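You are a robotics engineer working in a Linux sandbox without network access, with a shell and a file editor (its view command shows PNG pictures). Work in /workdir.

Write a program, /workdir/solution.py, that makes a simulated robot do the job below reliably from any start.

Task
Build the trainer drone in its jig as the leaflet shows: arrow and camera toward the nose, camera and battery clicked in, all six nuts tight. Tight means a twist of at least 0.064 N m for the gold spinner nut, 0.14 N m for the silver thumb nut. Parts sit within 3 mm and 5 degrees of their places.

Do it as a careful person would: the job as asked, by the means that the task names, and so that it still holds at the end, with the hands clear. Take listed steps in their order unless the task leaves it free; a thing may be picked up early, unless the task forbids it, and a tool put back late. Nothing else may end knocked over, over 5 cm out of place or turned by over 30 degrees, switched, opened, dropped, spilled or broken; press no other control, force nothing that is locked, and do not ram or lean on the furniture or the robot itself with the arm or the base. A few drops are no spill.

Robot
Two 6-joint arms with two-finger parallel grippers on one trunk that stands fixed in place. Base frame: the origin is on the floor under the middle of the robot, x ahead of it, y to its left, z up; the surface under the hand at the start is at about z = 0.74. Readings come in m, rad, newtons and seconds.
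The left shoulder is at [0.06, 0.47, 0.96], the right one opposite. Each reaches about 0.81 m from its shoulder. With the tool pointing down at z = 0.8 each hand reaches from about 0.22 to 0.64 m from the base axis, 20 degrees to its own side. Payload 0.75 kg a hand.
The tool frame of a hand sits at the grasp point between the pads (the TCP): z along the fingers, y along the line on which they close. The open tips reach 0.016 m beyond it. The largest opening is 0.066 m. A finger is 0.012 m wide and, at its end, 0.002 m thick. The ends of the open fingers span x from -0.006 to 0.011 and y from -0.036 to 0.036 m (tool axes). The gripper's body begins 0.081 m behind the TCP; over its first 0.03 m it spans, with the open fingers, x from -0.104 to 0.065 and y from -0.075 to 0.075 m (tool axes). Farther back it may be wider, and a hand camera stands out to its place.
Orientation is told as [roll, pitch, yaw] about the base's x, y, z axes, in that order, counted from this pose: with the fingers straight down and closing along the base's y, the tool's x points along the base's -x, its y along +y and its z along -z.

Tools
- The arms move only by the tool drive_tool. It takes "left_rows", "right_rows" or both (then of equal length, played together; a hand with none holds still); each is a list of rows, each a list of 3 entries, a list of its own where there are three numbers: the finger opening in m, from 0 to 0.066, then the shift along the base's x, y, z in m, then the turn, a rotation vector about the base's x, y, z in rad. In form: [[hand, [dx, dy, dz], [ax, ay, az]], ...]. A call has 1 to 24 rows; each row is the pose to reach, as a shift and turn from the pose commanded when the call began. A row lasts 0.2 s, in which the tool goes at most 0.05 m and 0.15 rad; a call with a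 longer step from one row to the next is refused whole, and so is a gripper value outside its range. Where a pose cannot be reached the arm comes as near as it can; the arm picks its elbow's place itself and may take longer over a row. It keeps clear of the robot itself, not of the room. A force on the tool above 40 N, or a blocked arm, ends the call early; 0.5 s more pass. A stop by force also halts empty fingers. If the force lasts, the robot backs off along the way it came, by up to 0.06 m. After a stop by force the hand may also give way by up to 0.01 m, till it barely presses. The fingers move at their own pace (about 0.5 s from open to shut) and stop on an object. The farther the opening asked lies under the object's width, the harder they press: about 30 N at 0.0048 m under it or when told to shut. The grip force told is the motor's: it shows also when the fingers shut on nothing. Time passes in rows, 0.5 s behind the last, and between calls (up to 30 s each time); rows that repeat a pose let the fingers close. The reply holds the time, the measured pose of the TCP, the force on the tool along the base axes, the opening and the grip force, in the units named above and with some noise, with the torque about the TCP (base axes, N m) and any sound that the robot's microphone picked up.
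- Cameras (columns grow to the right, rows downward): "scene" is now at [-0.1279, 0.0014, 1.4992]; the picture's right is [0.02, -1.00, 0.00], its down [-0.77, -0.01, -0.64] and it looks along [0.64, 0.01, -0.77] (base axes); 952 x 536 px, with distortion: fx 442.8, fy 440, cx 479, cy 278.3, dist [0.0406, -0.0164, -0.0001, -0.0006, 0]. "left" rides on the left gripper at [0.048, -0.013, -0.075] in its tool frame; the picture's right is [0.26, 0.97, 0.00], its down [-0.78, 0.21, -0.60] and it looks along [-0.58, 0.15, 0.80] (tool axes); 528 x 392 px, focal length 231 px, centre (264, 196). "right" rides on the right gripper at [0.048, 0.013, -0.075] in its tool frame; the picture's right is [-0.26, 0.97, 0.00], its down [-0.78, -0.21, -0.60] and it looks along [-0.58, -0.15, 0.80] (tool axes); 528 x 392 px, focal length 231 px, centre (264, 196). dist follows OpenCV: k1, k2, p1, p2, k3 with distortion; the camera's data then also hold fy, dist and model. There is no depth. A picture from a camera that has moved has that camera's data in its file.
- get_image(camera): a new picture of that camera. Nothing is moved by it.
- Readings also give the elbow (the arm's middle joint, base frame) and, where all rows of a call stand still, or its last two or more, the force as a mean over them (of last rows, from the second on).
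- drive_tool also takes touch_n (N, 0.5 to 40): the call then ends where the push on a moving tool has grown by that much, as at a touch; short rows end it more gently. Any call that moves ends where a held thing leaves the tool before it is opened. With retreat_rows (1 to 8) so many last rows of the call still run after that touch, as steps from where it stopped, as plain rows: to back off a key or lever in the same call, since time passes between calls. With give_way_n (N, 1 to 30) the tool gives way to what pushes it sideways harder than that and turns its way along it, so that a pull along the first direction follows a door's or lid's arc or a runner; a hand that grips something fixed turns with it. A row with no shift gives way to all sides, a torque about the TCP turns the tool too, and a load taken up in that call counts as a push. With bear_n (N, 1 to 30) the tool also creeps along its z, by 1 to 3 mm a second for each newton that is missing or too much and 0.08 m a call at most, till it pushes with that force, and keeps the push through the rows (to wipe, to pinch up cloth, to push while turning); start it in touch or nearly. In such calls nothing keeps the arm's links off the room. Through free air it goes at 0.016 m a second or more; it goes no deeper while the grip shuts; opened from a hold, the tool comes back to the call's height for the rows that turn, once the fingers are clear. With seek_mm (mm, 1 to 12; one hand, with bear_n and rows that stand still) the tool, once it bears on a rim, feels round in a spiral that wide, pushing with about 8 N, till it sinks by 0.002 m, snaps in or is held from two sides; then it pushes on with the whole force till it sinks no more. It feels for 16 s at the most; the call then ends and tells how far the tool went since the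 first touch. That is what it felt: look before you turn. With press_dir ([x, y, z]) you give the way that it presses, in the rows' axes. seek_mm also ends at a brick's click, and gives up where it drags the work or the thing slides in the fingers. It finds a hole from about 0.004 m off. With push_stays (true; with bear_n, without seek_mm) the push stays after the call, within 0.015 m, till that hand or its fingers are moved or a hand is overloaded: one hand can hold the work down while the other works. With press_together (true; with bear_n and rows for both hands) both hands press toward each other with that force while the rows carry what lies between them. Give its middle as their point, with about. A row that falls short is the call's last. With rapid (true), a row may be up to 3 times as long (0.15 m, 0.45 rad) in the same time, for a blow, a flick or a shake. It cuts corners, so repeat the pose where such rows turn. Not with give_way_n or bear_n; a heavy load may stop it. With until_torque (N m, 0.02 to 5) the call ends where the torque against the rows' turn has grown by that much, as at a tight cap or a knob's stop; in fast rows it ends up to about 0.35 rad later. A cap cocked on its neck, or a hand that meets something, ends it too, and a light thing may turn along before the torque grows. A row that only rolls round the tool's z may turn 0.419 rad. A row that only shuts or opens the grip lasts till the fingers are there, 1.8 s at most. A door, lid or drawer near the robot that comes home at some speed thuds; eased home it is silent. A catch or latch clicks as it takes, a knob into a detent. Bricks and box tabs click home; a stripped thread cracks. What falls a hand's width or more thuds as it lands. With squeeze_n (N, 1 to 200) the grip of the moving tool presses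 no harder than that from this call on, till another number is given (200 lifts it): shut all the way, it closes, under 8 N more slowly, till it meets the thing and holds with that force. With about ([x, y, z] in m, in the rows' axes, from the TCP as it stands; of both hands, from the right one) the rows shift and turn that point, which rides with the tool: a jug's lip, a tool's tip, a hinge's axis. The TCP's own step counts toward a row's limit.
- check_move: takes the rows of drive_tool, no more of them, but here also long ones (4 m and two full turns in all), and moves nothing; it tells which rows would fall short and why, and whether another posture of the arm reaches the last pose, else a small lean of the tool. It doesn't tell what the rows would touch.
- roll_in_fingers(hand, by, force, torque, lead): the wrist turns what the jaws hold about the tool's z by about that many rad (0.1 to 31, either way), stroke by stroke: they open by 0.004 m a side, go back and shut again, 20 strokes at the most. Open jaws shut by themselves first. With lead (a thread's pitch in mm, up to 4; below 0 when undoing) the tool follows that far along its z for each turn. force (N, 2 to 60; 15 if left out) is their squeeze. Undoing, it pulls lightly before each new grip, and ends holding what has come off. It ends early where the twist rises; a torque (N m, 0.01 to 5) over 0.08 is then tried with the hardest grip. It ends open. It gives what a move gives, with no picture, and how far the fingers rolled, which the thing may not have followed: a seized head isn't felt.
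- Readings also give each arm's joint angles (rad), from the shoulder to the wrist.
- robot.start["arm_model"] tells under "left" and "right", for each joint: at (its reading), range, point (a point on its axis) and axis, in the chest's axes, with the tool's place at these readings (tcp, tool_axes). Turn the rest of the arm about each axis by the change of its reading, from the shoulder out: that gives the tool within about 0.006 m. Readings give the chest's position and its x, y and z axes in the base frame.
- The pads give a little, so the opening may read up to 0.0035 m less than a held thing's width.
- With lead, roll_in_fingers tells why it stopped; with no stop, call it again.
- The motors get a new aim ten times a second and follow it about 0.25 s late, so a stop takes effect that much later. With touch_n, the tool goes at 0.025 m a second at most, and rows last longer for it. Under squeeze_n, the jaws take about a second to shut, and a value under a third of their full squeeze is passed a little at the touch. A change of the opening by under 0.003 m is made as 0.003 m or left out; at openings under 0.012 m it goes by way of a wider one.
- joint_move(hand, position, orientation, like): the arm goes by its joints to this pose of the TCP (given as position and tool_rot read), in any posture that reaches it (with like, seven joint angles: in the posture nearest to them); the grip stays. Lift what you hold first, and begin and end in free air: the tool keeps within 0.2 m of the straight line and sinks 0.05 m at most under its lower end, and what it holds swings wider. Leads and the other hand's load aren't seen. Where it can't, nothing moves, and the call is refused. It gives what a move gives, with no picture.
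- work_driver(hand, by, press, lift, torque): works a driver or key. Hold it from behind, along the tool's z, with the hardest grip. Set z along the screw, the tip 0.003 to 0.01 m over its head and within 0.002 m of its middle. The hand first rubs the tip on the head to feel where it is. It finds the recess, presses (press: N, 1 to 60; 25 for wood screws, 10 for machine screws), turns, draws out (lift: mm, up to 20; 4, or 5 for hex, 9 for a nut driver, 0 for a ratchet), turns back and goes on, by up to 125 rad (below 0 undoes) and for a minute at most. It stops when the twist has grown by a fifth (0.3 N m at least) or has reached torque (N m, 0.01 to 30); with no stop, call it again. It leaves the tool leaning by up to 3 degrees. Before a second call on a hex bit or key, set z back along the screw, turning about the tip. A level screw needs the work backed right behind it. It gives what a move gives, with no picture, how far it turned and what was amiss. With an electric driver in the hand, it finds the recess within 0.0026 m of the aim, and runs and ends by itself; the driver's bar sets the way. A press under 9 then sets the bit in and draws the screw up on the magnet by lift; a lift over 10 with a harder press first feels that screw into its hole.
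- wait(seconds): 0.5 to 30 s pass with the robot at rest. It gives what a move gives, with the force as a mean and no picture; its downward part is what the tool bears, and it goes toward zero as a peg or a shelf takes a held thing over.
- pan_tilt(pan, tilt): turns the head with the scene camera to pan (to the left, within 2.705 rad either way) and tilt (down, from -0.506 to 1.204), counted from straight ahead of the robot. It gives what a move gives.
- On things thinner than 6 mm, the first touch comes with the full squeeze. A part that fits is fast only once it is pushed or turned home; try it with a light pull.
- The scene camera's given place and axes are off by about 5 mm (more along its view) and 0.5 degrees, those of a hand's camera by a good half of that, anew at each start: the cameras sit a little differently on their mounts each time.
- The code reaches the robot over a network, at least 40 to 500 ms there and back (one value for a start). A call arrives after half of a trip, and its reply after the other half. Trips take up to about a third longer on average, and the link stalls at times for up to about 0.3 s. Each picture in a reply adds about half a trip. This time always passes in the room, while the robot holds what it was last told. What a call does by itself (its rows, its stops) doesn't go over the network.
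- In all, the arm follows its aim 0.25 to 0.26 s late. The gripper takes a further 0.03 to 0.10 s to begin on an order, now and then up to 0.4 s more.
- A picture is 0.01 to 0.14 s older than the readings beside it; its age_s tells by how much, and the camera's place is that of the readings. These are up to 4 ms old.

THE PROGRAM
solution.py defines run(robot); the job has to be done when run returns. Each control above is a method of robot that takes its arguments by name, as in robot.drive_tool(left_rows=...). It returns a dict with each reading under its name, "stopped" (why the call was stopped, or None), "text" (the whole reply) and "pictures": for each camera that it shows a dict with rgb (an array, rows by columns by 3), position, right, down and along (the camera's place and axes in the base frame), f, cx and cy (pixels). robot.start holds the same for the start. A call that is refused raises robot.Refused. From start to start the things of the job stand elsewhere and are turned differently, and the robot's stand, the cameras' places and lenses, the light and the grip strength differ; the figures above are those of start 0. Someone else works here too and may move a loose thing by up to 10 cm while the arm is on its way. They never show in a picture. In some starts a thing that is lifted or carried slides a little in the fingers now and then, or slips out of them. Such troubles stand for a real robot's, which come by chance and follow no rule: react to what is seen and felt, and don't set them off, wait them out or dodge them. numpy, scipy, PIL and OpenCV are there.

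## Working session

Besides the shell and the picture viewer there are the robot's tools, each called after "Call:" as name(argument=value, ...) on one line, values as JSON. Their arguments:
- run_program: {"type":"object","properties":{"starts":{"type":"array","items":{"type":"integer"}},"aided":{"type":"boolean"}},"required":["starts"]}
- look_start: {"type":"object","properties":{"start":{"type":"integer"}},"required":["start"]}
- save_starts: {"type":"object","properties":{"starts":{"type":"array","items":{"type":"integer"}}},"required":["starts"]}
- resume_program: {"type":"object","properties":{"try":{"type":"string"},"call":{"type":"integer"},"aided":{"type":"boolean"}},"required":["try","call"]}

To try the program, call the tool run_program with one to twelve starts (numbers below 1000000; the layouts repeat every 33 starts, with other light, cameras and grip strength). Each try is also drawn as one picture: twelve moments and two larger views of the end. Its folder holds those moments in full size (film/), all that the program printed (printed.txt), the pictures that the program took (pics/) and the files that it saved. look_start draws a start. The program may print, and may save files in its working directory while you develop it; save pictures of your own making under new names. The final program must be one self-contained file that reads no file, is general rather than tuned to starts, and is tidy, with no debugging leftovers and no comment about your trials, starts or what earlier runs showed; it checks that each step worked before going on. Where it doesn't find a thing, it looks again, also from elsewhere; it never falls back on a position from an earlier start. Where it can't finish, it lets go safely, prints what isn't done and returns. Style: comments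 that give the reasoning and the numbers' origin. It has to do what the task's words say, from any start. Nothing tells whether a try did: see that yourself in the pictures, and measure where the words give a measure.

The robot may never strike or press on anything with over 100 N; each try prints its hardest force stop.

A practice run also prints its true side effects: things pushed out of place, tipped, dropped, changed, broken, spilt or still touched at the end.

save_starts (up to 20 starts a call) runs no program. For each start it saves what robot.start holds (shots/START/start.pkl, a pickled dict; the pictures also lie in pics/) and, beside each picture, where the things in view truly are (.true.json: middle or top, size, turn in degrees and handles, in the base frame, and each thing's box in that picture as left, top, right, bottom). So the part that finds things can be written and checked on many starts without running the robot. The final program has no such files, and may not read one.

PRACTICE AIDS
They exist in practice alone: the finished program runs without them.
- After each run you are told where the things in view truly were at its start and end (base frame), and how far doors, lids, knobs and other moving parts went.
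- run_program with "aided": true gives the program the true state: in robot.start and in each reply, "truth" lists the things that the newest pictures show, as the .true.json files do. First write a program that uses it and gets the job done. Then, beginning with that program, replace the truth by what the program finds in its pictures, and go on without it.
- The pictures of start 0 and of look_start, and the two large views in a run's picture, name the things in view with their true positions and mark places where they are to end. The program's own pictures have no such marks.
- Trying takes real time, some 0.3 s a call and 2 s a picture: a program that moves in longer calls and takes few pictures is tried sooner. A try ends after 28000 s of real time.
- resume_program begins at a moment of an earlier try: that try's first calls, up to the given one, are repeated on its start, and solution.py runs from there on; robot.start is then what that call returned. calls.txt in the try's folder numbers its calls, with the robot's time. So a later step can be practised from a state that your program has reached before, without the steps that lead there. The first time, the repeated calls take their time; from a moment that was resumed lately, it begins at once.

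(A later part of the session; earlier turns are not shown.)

```bash
cd /workdir/dev; wc -l *.py; cat build.py
```

```text
    56 arm.py
   231 bench.py
   345 build.py
   122 calib.py
    62 dbg.py
    53 dlog.py
    45 ex.py
   113 find.py
   266 fitter.py
    81 geo.py
   229 hand.py
    28 kin.py
    62 paints.py
   235 parts.py
   335 plan.py
    79 pm.py
   232 screw.py
    94 shape.py
   190 view.py
   314 work.py
    60 x1.py
    42 x10.py
    14 x11.py
    26 x2.py
    33 x3.py
    48 x4.py
   100 x5.py
    41 x6.py
    81 x7.py
    27 x8.py
    45 x9.py
  3689 total
from screw import *
#--


class Builder(Fitter):
    """Goes through the leaflet's steps."""

    def part_of(self, step):
        return next((part for part in self.built if part.step == step), None)

    def open_seats(self):
        return [seat for step, seat in enumerate(seats_in(self.jig)) if not self.part_of(step)]

    def plan(self, part, seat):
        return next_move(self.hands, part, alike(part.kind, seat), self.room(part), self.jig, self.penalty.get(part.kind, 0.0))

    def plan_aside(self, part, keep_off=()):
        """The best carry of a part to a spot that stays free, and from where it can go on to its seat."""
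        seat = next(seat for kind, seat in self.open_seats() if kind is part.kind)
        to_come = [(DISC if kind in PROPS else kind.shape, T) for kind, T in self.open_seats()]
        return by_relay(self.hands, part, alike(part.kind, shifted(seat, THREAD.get(part.kind, 0) * UP)), self.room(part),
                        Room(self.bodies(part) + to_come + list(keep_off)), self.jig, self.penalty.get(part.kind, 0.0))

    def effort(self, part, room):
        """The cost of the best grip by which a part can be picked up at all."""
        return min(cheapest(part.kind, ease(hand, part.kind, part.T), [(room, part.T)])[0] for hand in self.hands)

    def shut_in_by(self, kind, seat):
        """A loose part that would be hard to pick up once a seat is filled, or that lies too close to the jig for any grip."""
        body = (DISC if kind in PROPS else kind.shape), seat
        spare = [part for part in self.loose if part.kind is not kind and norm(part.middle - apply(seat, kind.shape.middle)) < 0.2]
        for part in spare:
            now, then = (self.effort(part, Room(self.bodies(part) + more)) for more in ([], [body]))
            if then > max(now + 0.8, 3.0) or np.isinf(now) and not part.nudged and np.isinf(self.effort(part, self.room(*self.loose))):
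                return part
        return None

    def in_way_of(self, part):
        """The loose part without which another could be picked up most easily."""
        near = [other for other in self.loose if other is not part and norm(other.middle - part.middle) < 0.1 + other.kind.shape.radius]
        near = [other for other in near if np.isfinite(self.effort(part, self.room(*self.loose)) + self.effort(other, self.room(other)))]
        return min(near, key=lambda other: min(self.effort(part, self.room(part, other)), 50) + norm(other.middle - part.middle), default=None)

    def next_carry(self, kind, seat):
        """The part to be carried next for a step, and a function that plans that carry."""
        part = self.shut_in_by(kind, seat)
        if part:
            return part, lambda: self.plan_aside(part)
        parts = sorted((part for part in self.loose if part.kind is kind), key=lambda part: norm(part.middle - seat[:3, 3]))
        # A part that is on its way already, or that was put wrongly, is taken first.
        wanted = self.last_carried if self.last_carried in parts else parts[0]
        if not wanted.inspected or np.isfinite(self.effort(wanted, self.room(wanted))) or not self.in_way_of(wanted):
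            return wanted, lambda: self.plan(wanted, seat)
        part = self.in_way_of(wanted)
        return part, lambda: self.plan_aside(part, [(DISC, pose(None, wanted.middle + 0.04 * UP))])

    def poke(self, paths, room):
        """Takes the shut fingertips along the easiest of some paths, each a cost and points. Returns whether one was free."""
        options = [(np.inf, None, None)]
        for (cost, points), hand, lean, turn in itertools.product(paths, self.hands, np.arange(0, 1.2, 0.08), (0, 0.3, -0.3)):
            R = tool_turn(bearing(hand, points[0]) + turn, lean)
            tools = np.array([pose(R, point + tip_drop(lean) * UP - R @ PAD) for point in points])
            cost += strain(hand, tools).max() + lean + abs(turn)
            if cost < options[-1][0]:
                options.append(min(options[-1], (cost + crowding(room, tools, np.full(len(tools), -6 * MM)).max(), hand, tools),
                                   key=lambda option: option[0]))
        cost, hand, tools = options[-1]
        if hand:
            log('poke', hand.side, cost, apply(tools[0], PAD), apply(tools[-1], PAD))  #D
            hand.opening = 0.0
            self.travel(hand, shifted(tools[0], 0.025 * UP))
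            hand.go(tools[0], 0.04, free=False)
            hand.follow(hand.joints_for(tools), free=False)
            self.lift(hand)
        return bool(hand)

    def spin_clear(self, propeller, part):
        """Notes where a propeller's blades stand. If they keep the hands from a part below, a finger pushes them round."""
        bare = not any(nut.kind is SPINNER and norm((nut.T - propeller.T)[:2, 3]) < 0.02 for nut in self.built)
        for _ in range(3):
            propeller.T, propeller.spins = self.measure(self.nearest(propeller.middle), propeller)[0].T, False
            angles, bodies = np.radians(np.arange(-60, 60, 10)), self.bodies(part, propeller)
            efforts = np.array([min(9, self.effort(part, Room(bodies + [(propeller.kind.shape, propeller.T @ pose(rot_z(angle)))])))
                                for angle in angles])
            log('spin', efforts.round(1))  #D
            angle = angles[np.argmin(efforts + np.roll(efforts, 1) + np.roll(efforts, -1))]
            if efforts[angles == 0] < efforts.min() + 1 or not angle or not bare:
                return
            # The finger starts in a gap 45 mm from the shaft, where it touches a blade 0.3 rad from the blade's middle.
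            arc = np.linspace(-0.8 * np.sign(angle), angle - 0.3 * np.sign(angle), 20)
            paths = [(0, [apply(propeller.T @ pose(rot_z(blade + a)), (0.045, 0, -0.004)) for a in arc]) for blade in np.radians((0, 120, 240))]
            if not self.poke(paths, self.room(propeller)):
                return

    def nudge(self, part):
        """A finger pushes a part that no grip gets at by 3 cm, to where one does. Returns whether it could."""
        room, corners, part.nudged = self.room(part), apply(part.T, part.kind.shape.a), True
        ways = [rot_z(heading)[:, 0] for heading in np.radians(np.arange(0, 360, 15))]
        ways = [way for way in ways if room.headroom(corners + np.multiply.outer((0.01, 0.02, 0.03), way)[:, None], 1).min() > -MM]
        efforts = [self.effort(Part(part.kind, shifted(part.T, 0.03 * way)), room) for way in ways]
        for effort, way in sorted(zip(efforts, ways), key=lambda pair: pair[0]):
            # The fingertips' middle is up to 6 mm from their edge, and starts 3 mm farther back.
            line = part.middle * (1, 1, 0) + np.outer(np.linspace(0, 0.035, 12) - ((part.middle - corners) @ way).max() - 9 * MM, way)
            paths = [(2 * share, line + (corners[:, 2].min() + share * np.ptp(corners[:, 2])) * UP) for share in (0.1, 0.4, 0.65)]
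            if np.isfinite(effort) and self.poke(paths, room):
                part.T = shifted(part.T, 0.03 * way)
                return True
        return False

    def search(self, kind):
        """Looks for a missing part round where it was last seen, and then all over the bench."""
        wanted, self.phantoms = self.missing(kind), []

        def found():
            return self.missing(kind) < wanted

        def uncover(place, reach):
            """A nut can hide under a propeller that sits on its peg."""
            for propeller in sorted(self.loose, key=lambda part: norm(part.middle - place[:3, 3])):
                peg = propeller.T
                if (kind in NUTS and not found() and propeller.kind in PROPS and propeller.middle[2] > TABLE + 0.012
                        and norm((peg - place)[:2, 3]) < reach):
                    self.convey(propeller, lambda: self.plan_aside(propeller, [(DISC, peg)]))
                    self.look_round(kind, peg)

        if kind in self.last_seen:
            place = self.last_seen.pop(kind)
            self.look_round(kind, place)
            uncover(place, 0.16)
        self.survey(found, kind)
        uncover(self.jig, np.inf)
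        log('search', kind.name, wanted, '->', self.missing(kind), [(p.middle.round(3), round(p.match, 2)) for p in self.loose if p.kind is kind])  #D
        if not found():
            raise Trouble(f'the {kind.name} is nowhere to be seen')

    def build_in(self, hand, part, step):
        part.step, part.spins = step, part.kind in PROPS
        self.built.append(part)
        if hand.doubt > 3 or clearance(hand, self.room(), [hand.q]) < 0.02:
            self.lift(hand)
        # A click is proof enough, and a nut is measured as it is run down.
        if part.kind not in (*NUTS, *CLICKING):
            self.check(hand, part)

    def convey(self, part, plan, step=None, looked=None):
        """Picks a part up by a plan, and fits it as a step or sets it down. looked: the hand that has just inspected it."""
        move = plan()
        if np.isinf(move.cost):
            for propeller in [other for other in self.built if other.spins and norm((other.middle - part.middle)[:2]) < 0.1]:
                self.spin_clear(propeller, part)
            move = plan()
        if np.isinf(move.cost):
            if self.nudge(part):
                return
            raise Trouble(f'no hand gets at the {part.kind.name}')
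        log('move', part.kind.name, move.hand.side, move.cost, move.final, show(move.goal), 'hold', grips_of(part.kind).centre[move.grip] * 1e3, 'lean', math.degrees(math.acos(-(part.T @ grips_of(part.kind).T[move.grip])[2, 2])))  #D
        if move.hand is not looked:
            self.inspect(move.hand, part)
        before = self.penalty.get(part.kind, 0.0)
        self.take(move.hand, part, move.grip)
        mark(self, 'held')  #D
        if move.final:
            self.build_in(move.hand, self.insert(move.hand, move.goal), step)
        else:
            self.set_down(move.hand, move.goal)
            self.last_carried = self.loose[-1]
        self.penalty[part.kind] = 0.0 if move.final else before

    def carry(self, step):
        """Makes one carry toward filling a step's seat."""
        kind, seat = seats_in(self.jig)[step]
        seat = shifted(self.seat_on_host(kind, seat), THREAD.get(kind, 0) * UP)
        for part in self.built:
            part.spins = part.kind in PROPS
        # Whatever was lost is looked for at once, as it may lie where something else is to go.
        for lost in list(self.last_seen):
            self.search(lost)
        if not any(part.kind is kind for part in self.loose):
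            self.search(kind)
        part, plan = self.next_carry(kind, seat)
        hand = plan().hand or self.nearest(part.middle)
        self.inspect(hand, part)
        home = min(alike(kind, seat), key=lambda T: gap(T, part.T)[1])
        home = shifted(home, np.clip((part.T - home)[2, 3], -THREAD.get(kind, 0), 0) * UP)
        if part.kind is kind and kind not in CLICKING and tilt_of(part.T) < 0.1 and norm(
                apply(part.T, kind.mates) - apply(home, kind.mates)).max() < (3 if kind.host else 6) * MM:
            # It slipped out of the fingers right over its seat, or it is a nut that was lost from sight on its stud.
            self.loose.remove(part)
            self.build_in(hand, Part(kind, home), step)
        else:
            self.convey(part, plan, step, hand)

    def fill(self, step):
        """Carries until a step's seat is filled, and returns the part in it."""
        for _ in range(8):
            if self.part_of(step):
                return self.part_of(step)
            self.carry(step)
        raise Trouble(f'the {seats_in(self.jig)[step][0].name} does not get to its place')

    def runner(self, step, firm):
        runner = Runner(self, self.fill(step), seats_in(self.jig)[step][1], firm)
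        runner.approach()
        return runner

    def height(self, step):
        return (self.fill(step).T - seats_in(self.jig)[step][1])[2, 3]

    def run_down(self, step, lowest):
        """Runs a nut down to a height above its seat, unless it is nearly down already."""
        if self.height(step) > NEARLY_DOWN:
            runner = self.runner(step, False)
            runner.run_down(lowest)
            self.lift(runner.hand)

    def tighten(self, step, times=1):
        """Tightens a nut, unless that was done so many times, and sees that it is down on its seat."""
        nut = self.fill(step)
        if nut.tightenings < times:
            runner = self.runner(step, True)
            runner.tighten()
            self.lift(runner.hand)
            self.view_nut(nut)
            log('TIGHT', self.height(step) * 1e3, truth('nut', nut.T))  #D
            # A nut that looks high is worked on for as long as that lowers it.
            if NEARLY_DOWN < self.height(step) < nut.stood - MM:
                nut.stood = self.height(step)
                raise Trouble(f'the {nut.kind.name} is not down on its seat')
            nut.T, nut.to_go, nut.tightenings = shifted(nut.T, -self.height(step) * UP), 0.0, times

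    def true_up(self, step):
        """Tightening may swivel a motor's arm on its pins. This draws it back by its nut, if need be.

        The motor is twice as far from the pins as the arm's middle, so a little more than 3 mm there is let pass in the end.
        """
        self.do(step)
        nut, seat = self.part_of(step), seats_in(self.jig)[step][1]
        while nut.draws < 3:
            self.view_nut(nut)
            nut.T = shifted(nut.T, -self.height(step) * UP)
            self.swivel(self.host(SPINNER, seat), nut.T[:3, 3])
            off = (nut.T - seat)[:3, 3] @ self.sway_of(nut)
            log('true up', off * 1e3, truth('nut', seat))  #D
            if abs(off) < (2.4 + 0.4 * nut.draws) * MM:
                return
            nut.draws += 1
            runner = self.runner(step, False)
            runner.draw(-off * runner.sway)
            self.lift(runner.hand)
            nut.T = seat

    def press_frame(self):
        """The frame lies loose in the jig and may have ridden up on a tab, so the shut fingers press it down at its middle.

        Returns by how much its top then stands too high.
        """
        top = max(self.built, key=lambda part: part.middle[2] - norm((part.middle - self.jig[:3, 3])[:2]))
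        point = apply(top.T, (0, 0, top.kind.shape.high[2] if top.kind is BATTERY else PLATE * MM))
        hand = self.nearest(point)
        hand.opening = 0.0
        tools = np.array([pose(R, point + 8 * MM * UP - R @ PAD) for lean in np.arange(0, 1, 0.1) for R in [tool_turn(bearing(hand, point), lean)]])
        tool = tools[np.argmin(strain(hand, tools) + tools[:, 2, 2])]
        self.travel(hand, shifted(tool, 0.02 * UP))
        hand.go(tool, 0.04, free=False)
        hand.bear(12)
        high = hand_at([hand.T], 0.0)[0, :, 2].min() - point[2]
        log('frame raised', high * 1e3)  #D
        hand.bear(1)
        self.lift(hand)
        return high

    def finish(self):
        # The hand's height is true to 2 mm, and the jig's tabs are 6 mm high.
        if self.press_frame() > 3.5 * MM:
            raise Trouble('the frame does not lie flat in the jig')

    def do(self, step):
        kind, seat = seats_in(self.jig)[step]
        if kind in PROPS and not self.part_of(step):
            arm = self.host(kind, seat)
            arm.T = self.measure(self.nearest(seat[:3, 3]), arm)[0].T
        self.fill(step)
        if kind is SPINNER:
            self.run_down(step, 0.3 * MM)
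            self.tighten(step)
        elif kind is THUMB_NUT and seats_in(self.jig)[step + 1][0] is THUMB_NUT:
            # One thumb nut alone would tip the plates like a see-saw, so the first waits just short of its seat.
            self.run_down(step, 0.9 * MM)
        elif kind is THUMB_NUT:
            self.run_down(step - 1, 0.9 * MM)
            # The light strokes cover little of a low thumb nut, so they end before it can stall.
            self.run_down(step, 1.8 * MM)
            for k, times in ((step, 1), (step - 1, 1), (step, 2)):
                self.tighten(k, times)

    def persist(self, action, *arguments):
        """Tries something until it works, clearing up after each mishap."""
        jolted = False
        for _ in range(14):
            try:
                self.recover()
                if jolted:
                    self.press_frame()
                return action(*arguments)
            except Exception as trouble:
                # Besides a Trouble this may be a call that the robot refuses, or a fit that has no picture to go by.
                log('TROUBLE', trouble, '' if isinstance(trouble, Trouble) else __import__('traceback').format_exc())  #D
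                mark(self, 'trouble')  #D
                why = trouble
                jolted = not jolted and any(part.kind is TRAY for part in self.built) and any(
                    clearance(hand, Room([part.body for part in self.built]), [hand.q]) < 0 for hand in self.hands)
        raise Trouble(why)

    def build(self, first=0):
        for step in range(first, len(seats_in(self.jig))):
            self.done = step  #D
            mark(self, 'step')  #D
            self.persist(self.do, step)
        for nut in [part for part in self.built if part.kind is SPINNER]:
            self.persist(self.true_up, nut.step)
        self.persist(self.finish)

    def withdraw(self):
        """Sets down whatever is still held, and takes both hands clear of the bench."""
        self.persist(self.rest, self.hands)

    def undone(self):
        unfitted = [f'{KIT[kind] - fitted} {kind.name} not fitted' for kind in KIT
                    for fitted in [sum(part.kind is kind for part in self.built)] if fitted < KIT[kind]]
        return unfitted + [f'a {part.kind.name} not tight' for part in self.built if part.kind in NUTS and not part.tightenings]


def run(robot):
    builder = Builder(robot)
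    try:
        builder.persist(builder.set_up)
        builder.persist(builder.survey, builder.has_all)
        builder.build()
        print('The drone is built.')
    except Trouble as trouble:
        print(f'Stopped because {trouble}. Not done:', ', '.join(builder.undone()) or 'the last check')
    try:
        builder.withdraw()
    except Trouble as trouble:
        print(f'The hands are not parked, because {trouble}.')
```

```bash
cd /workdir/dev; cat work.py
```

```text
from plan import *
#--


def raised(hand, T, level):
    """The joints with the tool lifted to a level, and drawn in as far as the reach demands."""
    inward = unit((SHOULDER[hand.side] - T[:3, 3]) * (1, 1, 0))
    for pull in np.arange(0, 0.15, 0.01) if level > T[2, 3] else ():
        q = hand.joints_for(shifted(T, UP * (level - T[2, 3]) + pull * inward))
        if reachable(q):
            return q
    return hand.joints_for(T)


def clearance(hand, room, path):
    """How high the hand and its load pass over things along a path of joint angles."""
    tools = np.array([hand.tool_at(q) for q in path])
    points = hand_at(tools, max(hand.width, hand.opening))
    if hand.load:
        shape = hand.load.kind.shape
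        load = apply(hand.load.T, np.vstack([shape.a, (shape.a + shape.b) / 2, shape.core]))
        points = np.hstack([points, load @ tools[:, :3, :3].transpose(0, 2, 1) + tools[:, None, :3, 3]])
    return room.headroom(points, 10).min()


def route(hand, room, goal):
    """A way to a pose: straight up, across at the lowest level that clears all by 25 mm, and straight down."""
    start, best, path = hand.T, -np.inf, None
    for level in TABLE + np.arange(0.05, 0.34, 0.02):
        up, over = raised(hand, start, level), raised(hand, goal, level)
        across = hand.swing(over, up)
        free = clearance(hand, room, np.vstack([up, across]))
        if free > best:
            best, path = free, [hand.line(hand.tool_at(up), 0.15), across, hand.line(goal, 0.15, hand.tool_at(over))]
        if free > 0.025:
            break
    return np.vstack(path)


def arrow_way(board, shots):
    """The board's pose, turned so that its white arrow and sockets lie where the pictures show them."""
    ways = [Part(BOARD, board.T @ pose(rot_z(k * math.pi / 2))) for k in range(4)]
    log('   arrow', np.array([way.painted(shots) for way in ways]))  #D
    return max(ways, key=lambda way: way.painted(shots)).T


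class Worker(Bench):
    """Carries parts about the bench."""

    def bodies(self, *but):
        return [(DISC, part.T) if part.spins else part.body for part in self.things if part not in but]

    def room(self, *but):
        return Room(self.bodies(*but))

    def around(self, part):
        return nearby([other for other in self.things if other is not part], part.middle, 0.08)

    def nearest(self, point):
        return min(self.hands, key=lambda hand: norm(point - SHOULDER[hand.side]))

    def lift(self, hand):
        """Goes straight up. In free air the hand also learns anew which pose it was last told."""
        hand.go(hand.tool_at(raised(hand, hand.T, hand.T[2, 3] + HOVER)), 0.06)

    def rest(self, hands):
        for hand in hands:
            if np.abs(hand.q - park(hand)).max() > 0.1:
                hand.follow(route(hand, self.room(), hand.tool_at(park(hand))))

    def travel(self, hand, goal):
        self.rest(other for other in self.hands if other is not hand)
        if hand.doubt > 3:
            self.lift(hand)
        hand.follow(route(hand, self.room(), goal))

    def overlook(self, hand, point, distance, headings=(0.5, -0.5)):
        """Pictures of a point from above, from its two sides."""
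        room, shots, hand.opening = self.room(), [], WIDEST
        for heading in headings:
            for d in distance + np.arange(0, 0.16, 0.02):
                q = outlook(hand, point, d, tool_turn(bearing(hand, point) + heading, 0), (264 + 150 * heading, 80), TABLE)
                if q is not None and clearance(hand, room, [q]) > 0.025:
                    self.travel(hand, hand.tool_at(q))
                    shots.append(hand.look())
                    break
        return shots

    def examine(self, hand, part):
        """Measures a loose part closely. Returns whether it is there; a sliver of outline is no proof of that."""
        kind, others = part.kind, self.around(part)
        shots = self.overlook(hand, part.middle, max(0.15, 2.5 * kind.shape.radius))
        seen = look_for(kind, shots, [part.T[:3, :3]] + kind.rests * (len(kind.rests) > 1), part.T, 0.01, others, (0, 0.004))
        if not kind.fold and shots:
            # A nut shows so few edges, and so many glints, that it is also tried in every way that it can lie.
            starts = (kind.resting(rot_z(yaw) @ R, seen.middle[:2]) for R in kind.rests + kind.falls for yaw in np.arange(0, 6.2, 0.52))
            T = max((fit(shots, kind.shape, T, others, [0.005, 0.005, 0.001, 0.002, 0.002, 0.2], (10, 5, 3), 80) for T in starts),
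                    key=lambda found: found[1])[0]
            seen = max(seen, Part(kind, T, agreement(shots, kind, T, others)), key=lambda part: part.match)
        level, tilt = kind.levelled(seen.T)
        log('inspect', kind.name, show(inv(part.T) @ seen.T), seen.match, 'foot', seen.foot * 1e3, 'tilt', math.degrees(tilt), 'at', seen.middle)  #D
        if tilt < 0.2 and shots:
            level = fit(shots, kind.shape, level, others, [0.003] * 3 + [0.002, 0.002, 0.05], (4, 3, 2))[0]
            flat = Part(kind, level, agreement(shots, kind, level, others))
            log('   flat', flat.match, 'foot', flat.foot * 1e3)  #D
            seen = flat if flat.match > seen.match - 0.03 else seen
        for shot in shots: note('inspect ' + kind.name, shot, [seen.body], others)  #D
        log('   in view', np.array([in_view(shot, kind, seen.T, others) for shot in shots]))  #D
        if (seen.match < kind.sure - 0.1 or any(seen.clashes(other) for other in self.fixtures[:1] + self.built)
                or all(in_view(shot, kind, seen.T, others) < 0.3 for shot in shots)):
            return False
        seen.T = shifted(seen.T, max(0, -seen.foot) * UP)
        part.T, part.match, part.inspected = arrow_way(seen, shots) if kind is BOARD else seen.T, seen.match, True
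        return True

    def inspect(self, hand, part):
        if not self.examine(hand, part):
            self.lose(part)

    def lose(self, part):
        for parts in (self.loose, self.built):
            if part in parts:
                parts.remove(part)
        self.last_seen[part.kind] = part.T
        raise Trouble(f'the {part.kind.name} is not where it should be')

    def sweep(self, hand, stagger):
        """Pictures from 0.27 m of all of the bench that a hand reaches. The fingers hide a different part of each."""
        s, room, shots = MIRROR[hand.side], self.room(), []
        hand.opening, depths = WIDEST, np.arange(0.25, 0.7, 0.11)
        for x, y in [(x, y) for y, way in ((0.5, 1), (0.28, -1), (0.08, 1)) for x in depths[::way]]:
            target = np.array([x + stagger, -s * (y + stagger), TABLE])
            q = outlook(hand, target, 0.27, tool_turn((0.2 + 12 * stagger) * s, 0), (264, 70), TABLE + 0.14)
            if q is not None and clearance(hand, room, hand.swing(q)) > 0.015:
                hand.follow(hand.swing(q))
                shots.append(hand.look())
        self.rest([hand])
        return shots

    def look_through(self, kind, *where):
        """Takes stock of a missing kind and examines each new sighting, until one is true or none is left."""
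        wanted = self.missing(kind)
        for _ in range(5):
            known = list(self.loose)
            self.take_stock([kind], *where)
            false = [part for part in self.loose if part not in known and not self.examine(self.nearest(part.middle), part)]
            log('sighted', [(p.middle.round(3), p in false) for p in self.loose if p not in known])  #D
            self.loose, self.phantoms = [part for part in self.loose if part not in false], self.phantoms + false
            if not false or self.missing(kind) < wanted:
                return

    def survey(self, done, sought=None):
        """Takes stock of the whole bench, up to three times and from different places, until a test is passed."""
        shots = []
        for stagger in (0.0, 0.04, -0.04):
            if not done():
                self.rest(self.hands)
                fresh, scene = [shot for hand in self.hands for shot in self.sweep(hand, stagger)], scene_view(self.robot)
                scene.T, shots = self.scene_error @ scene.T, shots + fresh
                where = [scene] + fresh, shots, (0.52, 0), (0.32, 0.72)
                self.take_stock([kind for kind in [*KIT, RACK, PEG_BOARD] if kind is not sought], *where)
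                if sought:
                    self.look_through(sought, *where)
                log('survey', len(fresh), 'missing', [k.name for k in list(KIT) + [RACK, PEG_BOARD] if self.missing(k)])  #D

    def look_round(self, kind, T):
        """Looks for a missing part round a pose: on the table, on other things, and leaning on them."""
        wanted, point = self.missing(kind), apply(T, kind.shape.middle) * (1, 1, 0) + TABLE * UP
        shots = self.overlook(self.nearest(point), point, 0.28, (0.6, 0, -0.6))
        for shot in shots: note('search ' + kind.name, shot, [], [])  #D
        for aloft in (False, True):
            if self.missing(kind) == wanted:
                self.look_through(kind, shots, shots, point[:2], 0.17, aloft)
        if self.missing(kind) == wanted and kind.fold:
            fall = max(0, self.room().headroom(apply(T, kind.shape.core), 0))
            part = look_askew(kind, shots, shifted(T, -fall * UP), nearby(self.things, point, 0.1))
            log('askew', part.middle, part.match)  #D
            if part.match > kind.sure + 0.08 and is_plausible(part, shots, self.things):
                self.loose.append(part)

    def take(self, hand, part, grip):
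        """Picks a part up, looking at it twice more on the way down."""
        kind, grips, others = part.kind, grips_of(part.kind), self.around(part)
        hold, width, first, shots = grips.T[grip], grips.width[grip], part.T, []

        def look():
            shots.append(hand.look())
            part.T, match, length = fit(shots, kind.shape, part.T, others, [1.5 * MM, 1.5 * MM, MM, 0.003, 0.003, 0.02], (4, 3, 2), prior=first)
            log('refit', show(inv(first) @ part.T), match, length, agreement(shots[-1:], kind, part.T, others), part.match)  #D
            note('refit ' + kind.name, shots[-1], [part.body], others)  #D
            if agreement(shots[-1:], kind, part.T, others) < 0.45 * part.match:
                raise Trouble(f'the {kind.name} has moved')

        # Should this try fail, the next one is to prefer another grip.
        self.penalty[kind] = self.penalty.get(kind, 0.0) + 0.4 * grips.like(grip)
        hand.opening = min(WIDEST, width + 0.03)
        self.travel(hand, shifted(part.T @ hold, HOVER * UP))
        look()
        room = self.room(part)
        # A finger on a propeller has to come down near the hub, where the blade is low, and is aimed before it touches.
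        spares = (0.006,) if kind in PROPS and grips.cost[grip] < ROUGH else (0.018, 0.013, 0.008)
        above = 4 * MM * UP * (kind in PROPS)
        hand.opening = min(WIDEST, width + next((spare for spare in spares if room.headroom(
            hand_at([part.T @ hold], width + spare), 3)[0] > -0.5 * MM), spares[-1]))
        hand.go(shifted(part.T @ hold, above), 0.06, free=kind in PROPS)
        look()
        if hand.settle(shifted(part.T @ hold, above)) > 5 * MM:
            raise Trouble(f'the fingers do not get round the {kind.name}')
        if kind in PROPS:
            hand.go(shifted(part.T @ hold, -2 * MM * UP), 0.03, free=False)
        log('grasp miss', show(inv(part.T @ hold) @ hand.T))  #D
        hand.send([0.0] * 5, squeeze_n=16 if kind in PROPS else 200)
        log('closed', hand.width * 1e3, 'of', width * 1e3, show(inv(part.T @ hold) @ hand.T))  #D
        if not hand.grips(width):
            raise Trouble(f'the fingers missed the {kind.name}')
        # The fingers draw the part to the middle between them.
        held = inv(hand.T) @ part.T
        held[1, 3] -= apply(held, grips.centre[grip])[1]
        self.loose.remove(part)
        hand.load, hand.expected, hand.held_width, hand.best_match = Part(kind, held), held, hand.width, 0.0
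        hand.go(shifted(hand.T, HOVER * UP), 0.06, free=False)
        self.weigh_up(hand, hand.look())

    def weigh_up(self, hand, shot):
        """Measures how the load lies in the fingers. It turns most easily about the line on which they close."""
        load, view, fingers = hand.load, shot.bare(hand.mount), [(shot.fingers, np.eye(4))]
        if not hand.grips(hand.held_width):
            raise Trouble(f'the {load.kind.name} has slipped out')
        tight = np.array([0.7 * MM, 0.3 * MM, 0.7 * MM, 0.005, 0.008, 0.015])
        loose = np.array([2 * MM, 0.5 * MM, 2 * MM, 0.06, 0.08, 0.08])

        def best(starts, sd, reaches):
            return max((fit([view], load.kind.shape, T, fingers, sd, reaches, 200, pivot=apply(inv(T), PAD))[:2] for T in starts),
                       key=lambda found: found[1])

        def slid(angles, shifts=((0, 0, 0),)):
            return [shifted(turned(hand.expected, rot_y(angle), PAD), np.array(shift) * MM) for angle in angles for shift in shifts]

        T, match = best([hand.expected], tight, (4, 3, 2))
        d = lambda T: show(pose(T[:3, :3] @ hand.expected[:3, :3].T, apply(T @ inv(hand.expected), PAD) - PAD))  #D
        log('in hand', d(T), match, hand.width * 1e3)  #D
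        # Wider searches, each made only if the match has fallen far enough, and believed only if it gains enough.
        wide = slid(np.arange(-0.6, 0.61, 0.15), [(0, 0, 0), (0, 0, 5), (4, 0, 0), (-4, 0, 0)]), loose, (9, 5, 3, 2)
        if load.kind in PROPS:
            searches = [(0.02, 0.0, [hand.expected @ pose(rot_z(yaw)) for yaw in np.arange(-0.4, 0.41, 0.1)], loose, (8, 5, 3, 2)),
                        (0.12, 0.07, *wide)]
        elif load.kind.shape.radius < 0.045:
            # A small part shifts but hardly turns, while its glints and round edges would pass for those of a tilted one.
            searches = [(-1.0, 0.04, slid([0], [(2, 0, 0), (-2, 0, 0), (4, 0, 0), (-4, 0, 0), (0, 0, 3)]), tight, (4, 3, 2)),
                        (0.2 if load.kind.fold else 0.3, 0.2, *wide)]
        else:
            # What is held by a stud, a tube or a motor also turns about that.
            swung = [turned(hand.expected, rot(angle * hand.expected[:3, 2]), PAD) for angle in np.arange(-0.48, 0.49, 0.08)]
            searches = [(0.02, 0.02, slid((-0.14, -0.08, -0.04, 0.04, 0.08, 0.14)), tight * (1, 1, 1, 2, 3, 2), (6, 3, 2)),
                        (0.06, 0.04, swung, tight * (1, 1, 1, 6, 4, 3), (9, 5, 3, 2)), (0.12, 0.12, *wide)]
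        for fall, gain, starts, sd, reaches in searches:
            if match < load.match - fall:
                found, better = best(starts, sd, reaches)
                log('   slid', d(found), better)  #D
                if better > max(match + gain, 0.4):
                    T, match, hand.expected = found, better, found
        note('held ' + load.kind.name, view, [(load.kind.shape, T)], fingers)  #D
        load.T, load.match, hand.best_match = T, match, max(match, hand.best_match)

    def easiest(self, hand, places):
        """Of some places for the load, each a pose and a cost, the one that suits the way in which it is held."""
        tools = np.array([T for T, _ in places]) @ inv(hand.load.T)
        above = tools + np.outer(np.r_[UP, 0], [0, 0, 0, 0.03])
        cost = np.maximum(strain(hand, tools), strain(hand, above)) + [cost for _, cost in places]
        k = np.argsort(cost)[:100]
        room, widths = self.room(), np.full(len(k), hand.width)
        cost[k] += np.minimum(5, crowding(room, tools[k], widths)) + 0.5 * (room.headroom(hand_at(tools[k], widths + 0.012), 2) < 3.5 * MM)
        k = k[cost[k].argmin()]
        if not np.isfinite(cost[k]):
            raise Trouble(f'the {hand.load.kind.name} cannot be brought there as it is held')
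        return places[k][0]

    def let_go(self, hand):
        """Stops pushing, so that the hand does not spring on, and opens the fingers."""
        hand.send([hand.idle(hand.q)] * 2 + [hand.width + 0.012] * 3)
        hand.load = None

    def set_down(self, hand, goal):
        """Lowers the load until the bench bears it, 3 mm past where it should touch."""
        load = hand.load
        self.travel(hand, shifted(goal, 0.025 * UP) @ inv(load.T))
        self.weigh_up(hand, hand.look())
        goal = self.easiest(hand, [(goal, 0)])
        hand.go(shifted(goal, -0.003 * UP) @ inv(load.T), 0.04, free=False)
        log('set down', show(inv(goal) @ hand.T @ load.T))  #D
        self.let_go(hand)
        self.loose.append(Part(load.kind, goal))
        self.lift(hand)

    def put_aside(self, hand):
        """Sets the load down on a free spot: as it usually lies if the grip allows that, or else as it is held."""
        load, room = hand.load, self.room()
        places = resting_places(load.kind, room, self.jig, load.kind.rests)
        held = (hand.T @ load.T)[:3, :3]
        self.set_down(hand, self.easiest(hand, places + [
            (load.kind.resting(rot_z(yaw_of(T)) @ held, apply(T, load.kind.shape.middle)[:2]), 3 + cost) for T, cost in places]))

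    def recover(self):
        """After a mishap: lifts the hands clear, sets down what they still hold, and notes where the rest was lost."""
        for hand in self.hands:
            if hand.load and not hand.grips(hand.held_width):
                self.last_seen[hand.load.kind], hand.load = hand.T @ hand.load.T, None
            if not hand.load and hand.opening < hand.width + 0.004:
                self.let_go(hand)
        for hand in self.hands:
            if clearance(hand, self.room(), [hand.q]) < 0.03 or hand.doubt > 3:
                self.lift(hand)
            if hand.load:
                self.put_aside(hand)
```

```bash
cd /workdir/dev; cat bench.py
```

```text
from calib import *
#--


class Part:
    """A thing at pose T. Once built in, it has the number of its step.

    Of a nut: to_go is how far down it is yet to be turned, and stood how high it last looked when it was thought tight.
    Of a propeller: spins tells that its blades may have turned since they were last seen.
    """

    inspected, nudged, step, spins = False, False, None, False
    to_go, stood, tightenings, draws = 4 * MM, np.inf, 0, 0

    def __init__(self, kind, T, match=1.0):
        self.kind, self.T, self.match = kind, T, match

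    @property
    def body(self):
        return self.kind.shape, self.T

    @property
    def middle(self):
        return apply(self.T, self.kind.shape.middle)

    @property
    def foot(self):
        """How high its lowest corner is above the table."""
        return apply(self.T, np.vstack([self.kind.shape.a, self.kind.shape.b]))[:, 2].min() - TABLE

    def painted(self, views):
        """How well the colours seen all over it suit its paints, each paint counting alike."""
        scores = []
        for view in views:
            uv = view.pixels(apply(self.T, self.kind.shape.core))
            grid = np.stack(np.meshgrid(*(np.linspace(a, b, 50) for a, b in zip(uv.min(0), uv.max(0)))), -1)
            paints = view.cast([self.body], grid.reshape(-1, 2))[3]
            suit, shown = likeness(view.colours(grid).reshape(-1, 3), paints), view.shows(grid).ravel()
            scores += [suit[shown & (paints == paint)].mean() for paint in set(paints[shown]) - {UNKNOWN}]
        return np.mean(scores or [0])

    def sunk_in(self, other, depth):
        """The share of this part that lies deeper than depth in another."""
        if norm(self.middle - other.middle) > self.kind.shape.radius + other.kind.shape.radius:
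            return 0.0
        return (other.kind.shape.distance(apply(inv(other.T) @ self.T, self.kind.shape.core)) < -depth).mean()

    def clashes(self, other):
        """Whether two sightings take up the same room, so that one of them is false."""
        if other.kind not in KIT or self.kind not in KIT:
            return self.sunk_in(other, 1.5 * MM) > 0.4
        twins = self.kind is other.kind and norm(self.middle - other.middle) < 0.3 * self.kind.shape.radius
        return twins or max(self.sunk_in(other, -1.5 * MM), other.sunk_in(self, -1.5 * MM)) > 0.3


def nearby(parts, point, radius):
    return [part.body for part in parts if norm(part.middle - point) < radius + part.kind.shape.radius]


def in_view(view, kind, T, others):
    """The share of a part that lies in a picture, and not behind the fingers or other things."""
    uv = view.pixels(apply(T, kind.shape.core))
    uv = uv[view.shows(uv)]
    return (view.cast([(kind.shape, T)] + others, uv)[1] <= 0).sum() / len(kind.shape.core) if len(uv) else 0.0


def best_views(views, kind, T, others):
    """Up to three views that show most of a part, and largest."""
    middle = apply(T, kind.shape.middle)
    worth = np.array([in_view(view, kind, T, others) ** 2 * view.f / norm(view.eye - middle) for view in views])
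    return [views[i] for i in np.argsort(-worth)[:3] if worth[i] > 0.35 * worth.max()]


def slid(T, kind, view, lift):
    """A pose moved along a view's line of sight, so that it lies higher by lift and looks much the same."""
    ray = view.eye - apply(T, kind.shape.middle)
    return shifted(T, ray * lift / ray[2])


def leeway(kind, raised=False):
    """How far a lying part may be from a guess: flat on the table, unless it may lie on other things."""
    return np.array([0.01, 0.01, 0.008, 0.12, 0.12, 0.2]) if kind.slants or raised else FLAT


def agreement(views, kind, T, others):
    """How well a pose matches in each view, allowing for the millimetre or two by which the views disagree."""
    fits = [fit([view], kind.shape, T, others, [0.0015] * 3 + [0.02] * 3, (3, 2), 150) for view in views]
    return sum(match * length for _, match, length in fits) / max(1e-6, sum(length for _, _, length in fits))


def look_for(kind, views, turns, near, span, others, lifts=(0,)):
    """The best fit of a kind that lies within span of a sighting, and higher than that by one of the lifts."""
    views = best_views(views, kind, near, others)
    middle = apply(near, kind.shape.middle)
    patch = views[0].cropped(middle, span + 1.2 * kind.shape.radius) if views else None
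    if patch is None:
        return Part(kind, near, 0.0)
    finder, sd = Finder(patch), leeway(kind, len(lifts) > 1)
    lift = middle[2] - apply(kind.resting(near[:3, :3]), kind.shape.middle)[2]
    guesses = [guess for R in turns for guess in finder.guesses(kind, R, middle[:2], span + 0.8 * kind.shape.radius, 4, lift)]
    guesses = [near] + [T for _, T in sorted(guesses, key=lambda guess: -guess[0])
                        if norm(apply(T, kind.shape.middle) - middle) < 1.5 * span + 0.3 * kind.shape.radius][:4]
    fits = sorted((fit(views[:1], kind.shape, T, others, sd, (5, 2), 150) for T in guesses), key=lambda x: -x[1])
    found = []
    for T, match, _ in fits[:3]:
        if match > 0.85 * fits[0][1] and all(gap(T, part.T)[1] > 0.3 for part in found):
            T = max((fit(views, kind.shape, slid(T, kind, views[0], dz), others, sd, (6, 3), 100) for dz in lifts),
                    key=lambda x: x[1])[0]
            found.append(Part(kind, T, agreement(views, kind, T, others)))
    return max(found, key=lambda part: part.match, default=Part(kind, near, 0.0))


def is_plausible(part, views, known):
    """A sighting is false if it lies in the table or in another thing, and not to be trusted if it is mostly hidden."""
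    others = nearby([other for other in known if other.kind in KIT], part.middle, 0.1)
    return (part.foot > -(8 if part.kind.slants else 4) * MM and not any(part.clashes(other) for other in known)
            and any(in_view(view, part.kind, part.T, others) > 0.45 for view in views))


def look_askew(kind, views, near, others):
    """The best fit from many random poses round one, for a part that has come to lean on something."""
    dice, middle, sd = np.random.default_rng(0), apply(near, kind.shape.middle), [0.02] * 3 + [0.3] * 3
    starts = [shifted(turned(near, rot_z(dice.normal(0, 0.3 * spread ** 2)) @ rot((*dice.normal(0, 0.3, 2), 0)), middle),
                      dice.normal((0, 0, 0.012), (0.008 * spread, 0.008 * spread, 0.012))) for spread in (1, 2.5) * 200]
    rough = sorted((fit(views, kind.shape, T, others, sd, (16, 8), 50) for T in starts), key=lambda found: -found[1] * found[2] ** 0.3)
    T = max((fit(views, kind.shape, T, others, sd, (8, 5, 3), 150) for T, _, _ in rough[:10]), key=lambda found: found[1])[0]
    return Part(kind, T, agreement(views, kind, T, others))


def recognise(kind, wanted, finder, views, turns, centre, span, known, aloft):
    """Spots parts of a kind in one picture, checks them in the others, and returns the best that are new.

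    aloft: they may have fallen onto the drone.
    """
    parts = [part for part in known if part.kind in KIT]
    fixtures = [part for part in known if part.kind not in KIT]
    apart = 0.5 if kind.shape.radius > 0.05 else 9
    guesses = sorted((guess for R in turns for guess in finder.guesses(kind, R, centre, span, 4 * wanted + 2, apart=apart)),
                     key=lambda guess: -guess[0])
    sightings = []
    for _, T in guesses[:4 * wanted + 4]:
        T, match, _ = fit([finder.view], kind.shape, T, nearby(parts, T[:3, 3], 0.1), leeway(kind), (4, 2), 150)
        if match > 0.3 and not any(Part(kind, T).clashes(other) for other in parts):
            sightings.append(Part(kind, T, match))
    tried, checked, found = [], [], []
    for seen in sorted(sightings, key=lambda part: -part.match):
        sure = sum(part.match > kind.sure + 0.05 for part in checked) >= wanted
        if sure or len(tried) > 2 * wanted or any(seen.clashes(other) for other in tried + checked):
            continue
        beside = any(seen.sunk_in(other, -0.01) > 0 for other in fixtures)
        lifts = np.arange(0, 0.07 if aloft else 0.025 if kind.slants else 0.01 if beside else MM, 0.0075)
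        others = nearby(parts, seen.middle, 0.1)
        part = look_for(kind, views, turns, seen.T, 0.015, others, lifts)
        tried.append(seen)
        rivals = [other for other in checked if part.clashes(other)]
        if all(part.match > other.match for other in rivals) and is_plausible(part, views, known):
            checked = [other for other in checked if other not in rivals] + [part]
    return sorted((part for part in checked if part.match > kind.sure), key=lambda part: -part.match)[:wanted]


def scene_view(robot):
    picture = robot.get_image(camera='scene')['pictures']['scene']
    return View(picture, table_colour(View(picture, 1.0)))


def find_jig(view):
    fits = [fit([view], JIG.shape, T, [], FLAT, (12, 6, 3, 2)) for _, T in Finder(view).guesses(JIG, UPRIGHT[0], (0.45, 0), (0.3, 0.45), 5)]
    T, match, _ = max(fits, key=lambda found: found[1], default=(None, 0, 0))
    return Part(JIG, T) if match > JIG.sure else None


def find_leaflet(view):
    """The leaflet stands behind the parts and faces the robot. It is mostly out of the picture, so all places are tried."""
    sd = [0.03, 0.03, 0.003, 0.01, 0.03, 0.1]
    rough = sorted((fit([view], LEAFLET.shape, pose(rot_z(yaw), (x, y, TABLE)), [], sd, (16,), 60) for x in np.arange(0.635, 0.92, 0.045)
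                    for y in np.arange(-0.36, 0.37, 0.06) for yaw in (-0.15, 0.15)), key=lambda found: -found[1])
    T, match, _ = max((fit([view], LEAFLET.shape, T, [], sd, (12, 6, 3, 2)) for T, _, _ in rough[:6]), key=lambda found: found[1])
    return Part(LEAFLET, T) if match > LEAFLET.sure else None


class Bench:
    """What is known of the things on the bench."""

    def __init__(self, robot):
        self.robot, self.hands = robot, [Hand(robot, side) for side in SHOULDER]
        # Phantoms are the sightings that have turned out false in the search at hand.
        self.fixtures, self.loose, self.built, self.phantoms = [], [], [], []
        self.last_seen, self.penalty, self.last_carried = {}, {}, None

    @property
    def things(self):
        return self.fixtures + self.built + self.loose

    def missing(self, kind):
        return KIT.get(kind, 1) - sum(part.kind is kind for part in self.things)

    def has_all(self):
        return not any(self.missing(kind) for kind in KIT)

    def set_up(self):
        """Finds the jig and the leaflet, and calibrates both arms and the scene camera on the jig."""
        for hand in self.hands:
            hand.jump(park(hand))
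        for pan, tilt in ((0, 0.9), (0.15, 1.0), (-0.15, 0.8)):
            self.robot.pan_tilt(pan=pan, tilt=tilt)
            scene = scene_view(self.robot)
            seen = find_jig(scene)
            if seen:
                break
        else:
            raise Trouble('the jig is not to be seen')
        self.jig, _ = calibrate(self.hands, seen.T)
        self.scene_error = self.jig @ inv(seen.T)
        scene.T = self.scene_error @ scene.T
        leaflet = find_leaflet(scene)
        self.fixtures = [Part(JIG, self.jig)] + [leaflet] * bool(leaflet)

    def take_stock(self, kinds, pictures, shots, centre, span, aloft=False):
        """Looks through pictures for the missing parts of some kinds, as they usually lie and then as if fallen."""
        for fallen in (False, True):
            for picture in pictures:
                finder = None
                for kind in kinds:
                    turns = kind.falls if fallen else kind.rests
                    if self.missing(kind) > 0 and turns:
                        finder = finder or Finder(picture)
                        finder.explained = picture.mask([p.body for p in self.things if p.kind in KIT or p.kind is LEAFLET])
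                        known = self.things + [part for part in self.phantoms if part.kind is kind]
                        for part in recognise(kind, self.missing(kind), finder, shots, turns, centre, span, known, aloft):
                            part.T = shifted(part.T, max(0, -part.foot) * UP)
                            (self.loose if kind in KIT else self.fixtures).append(part)
```

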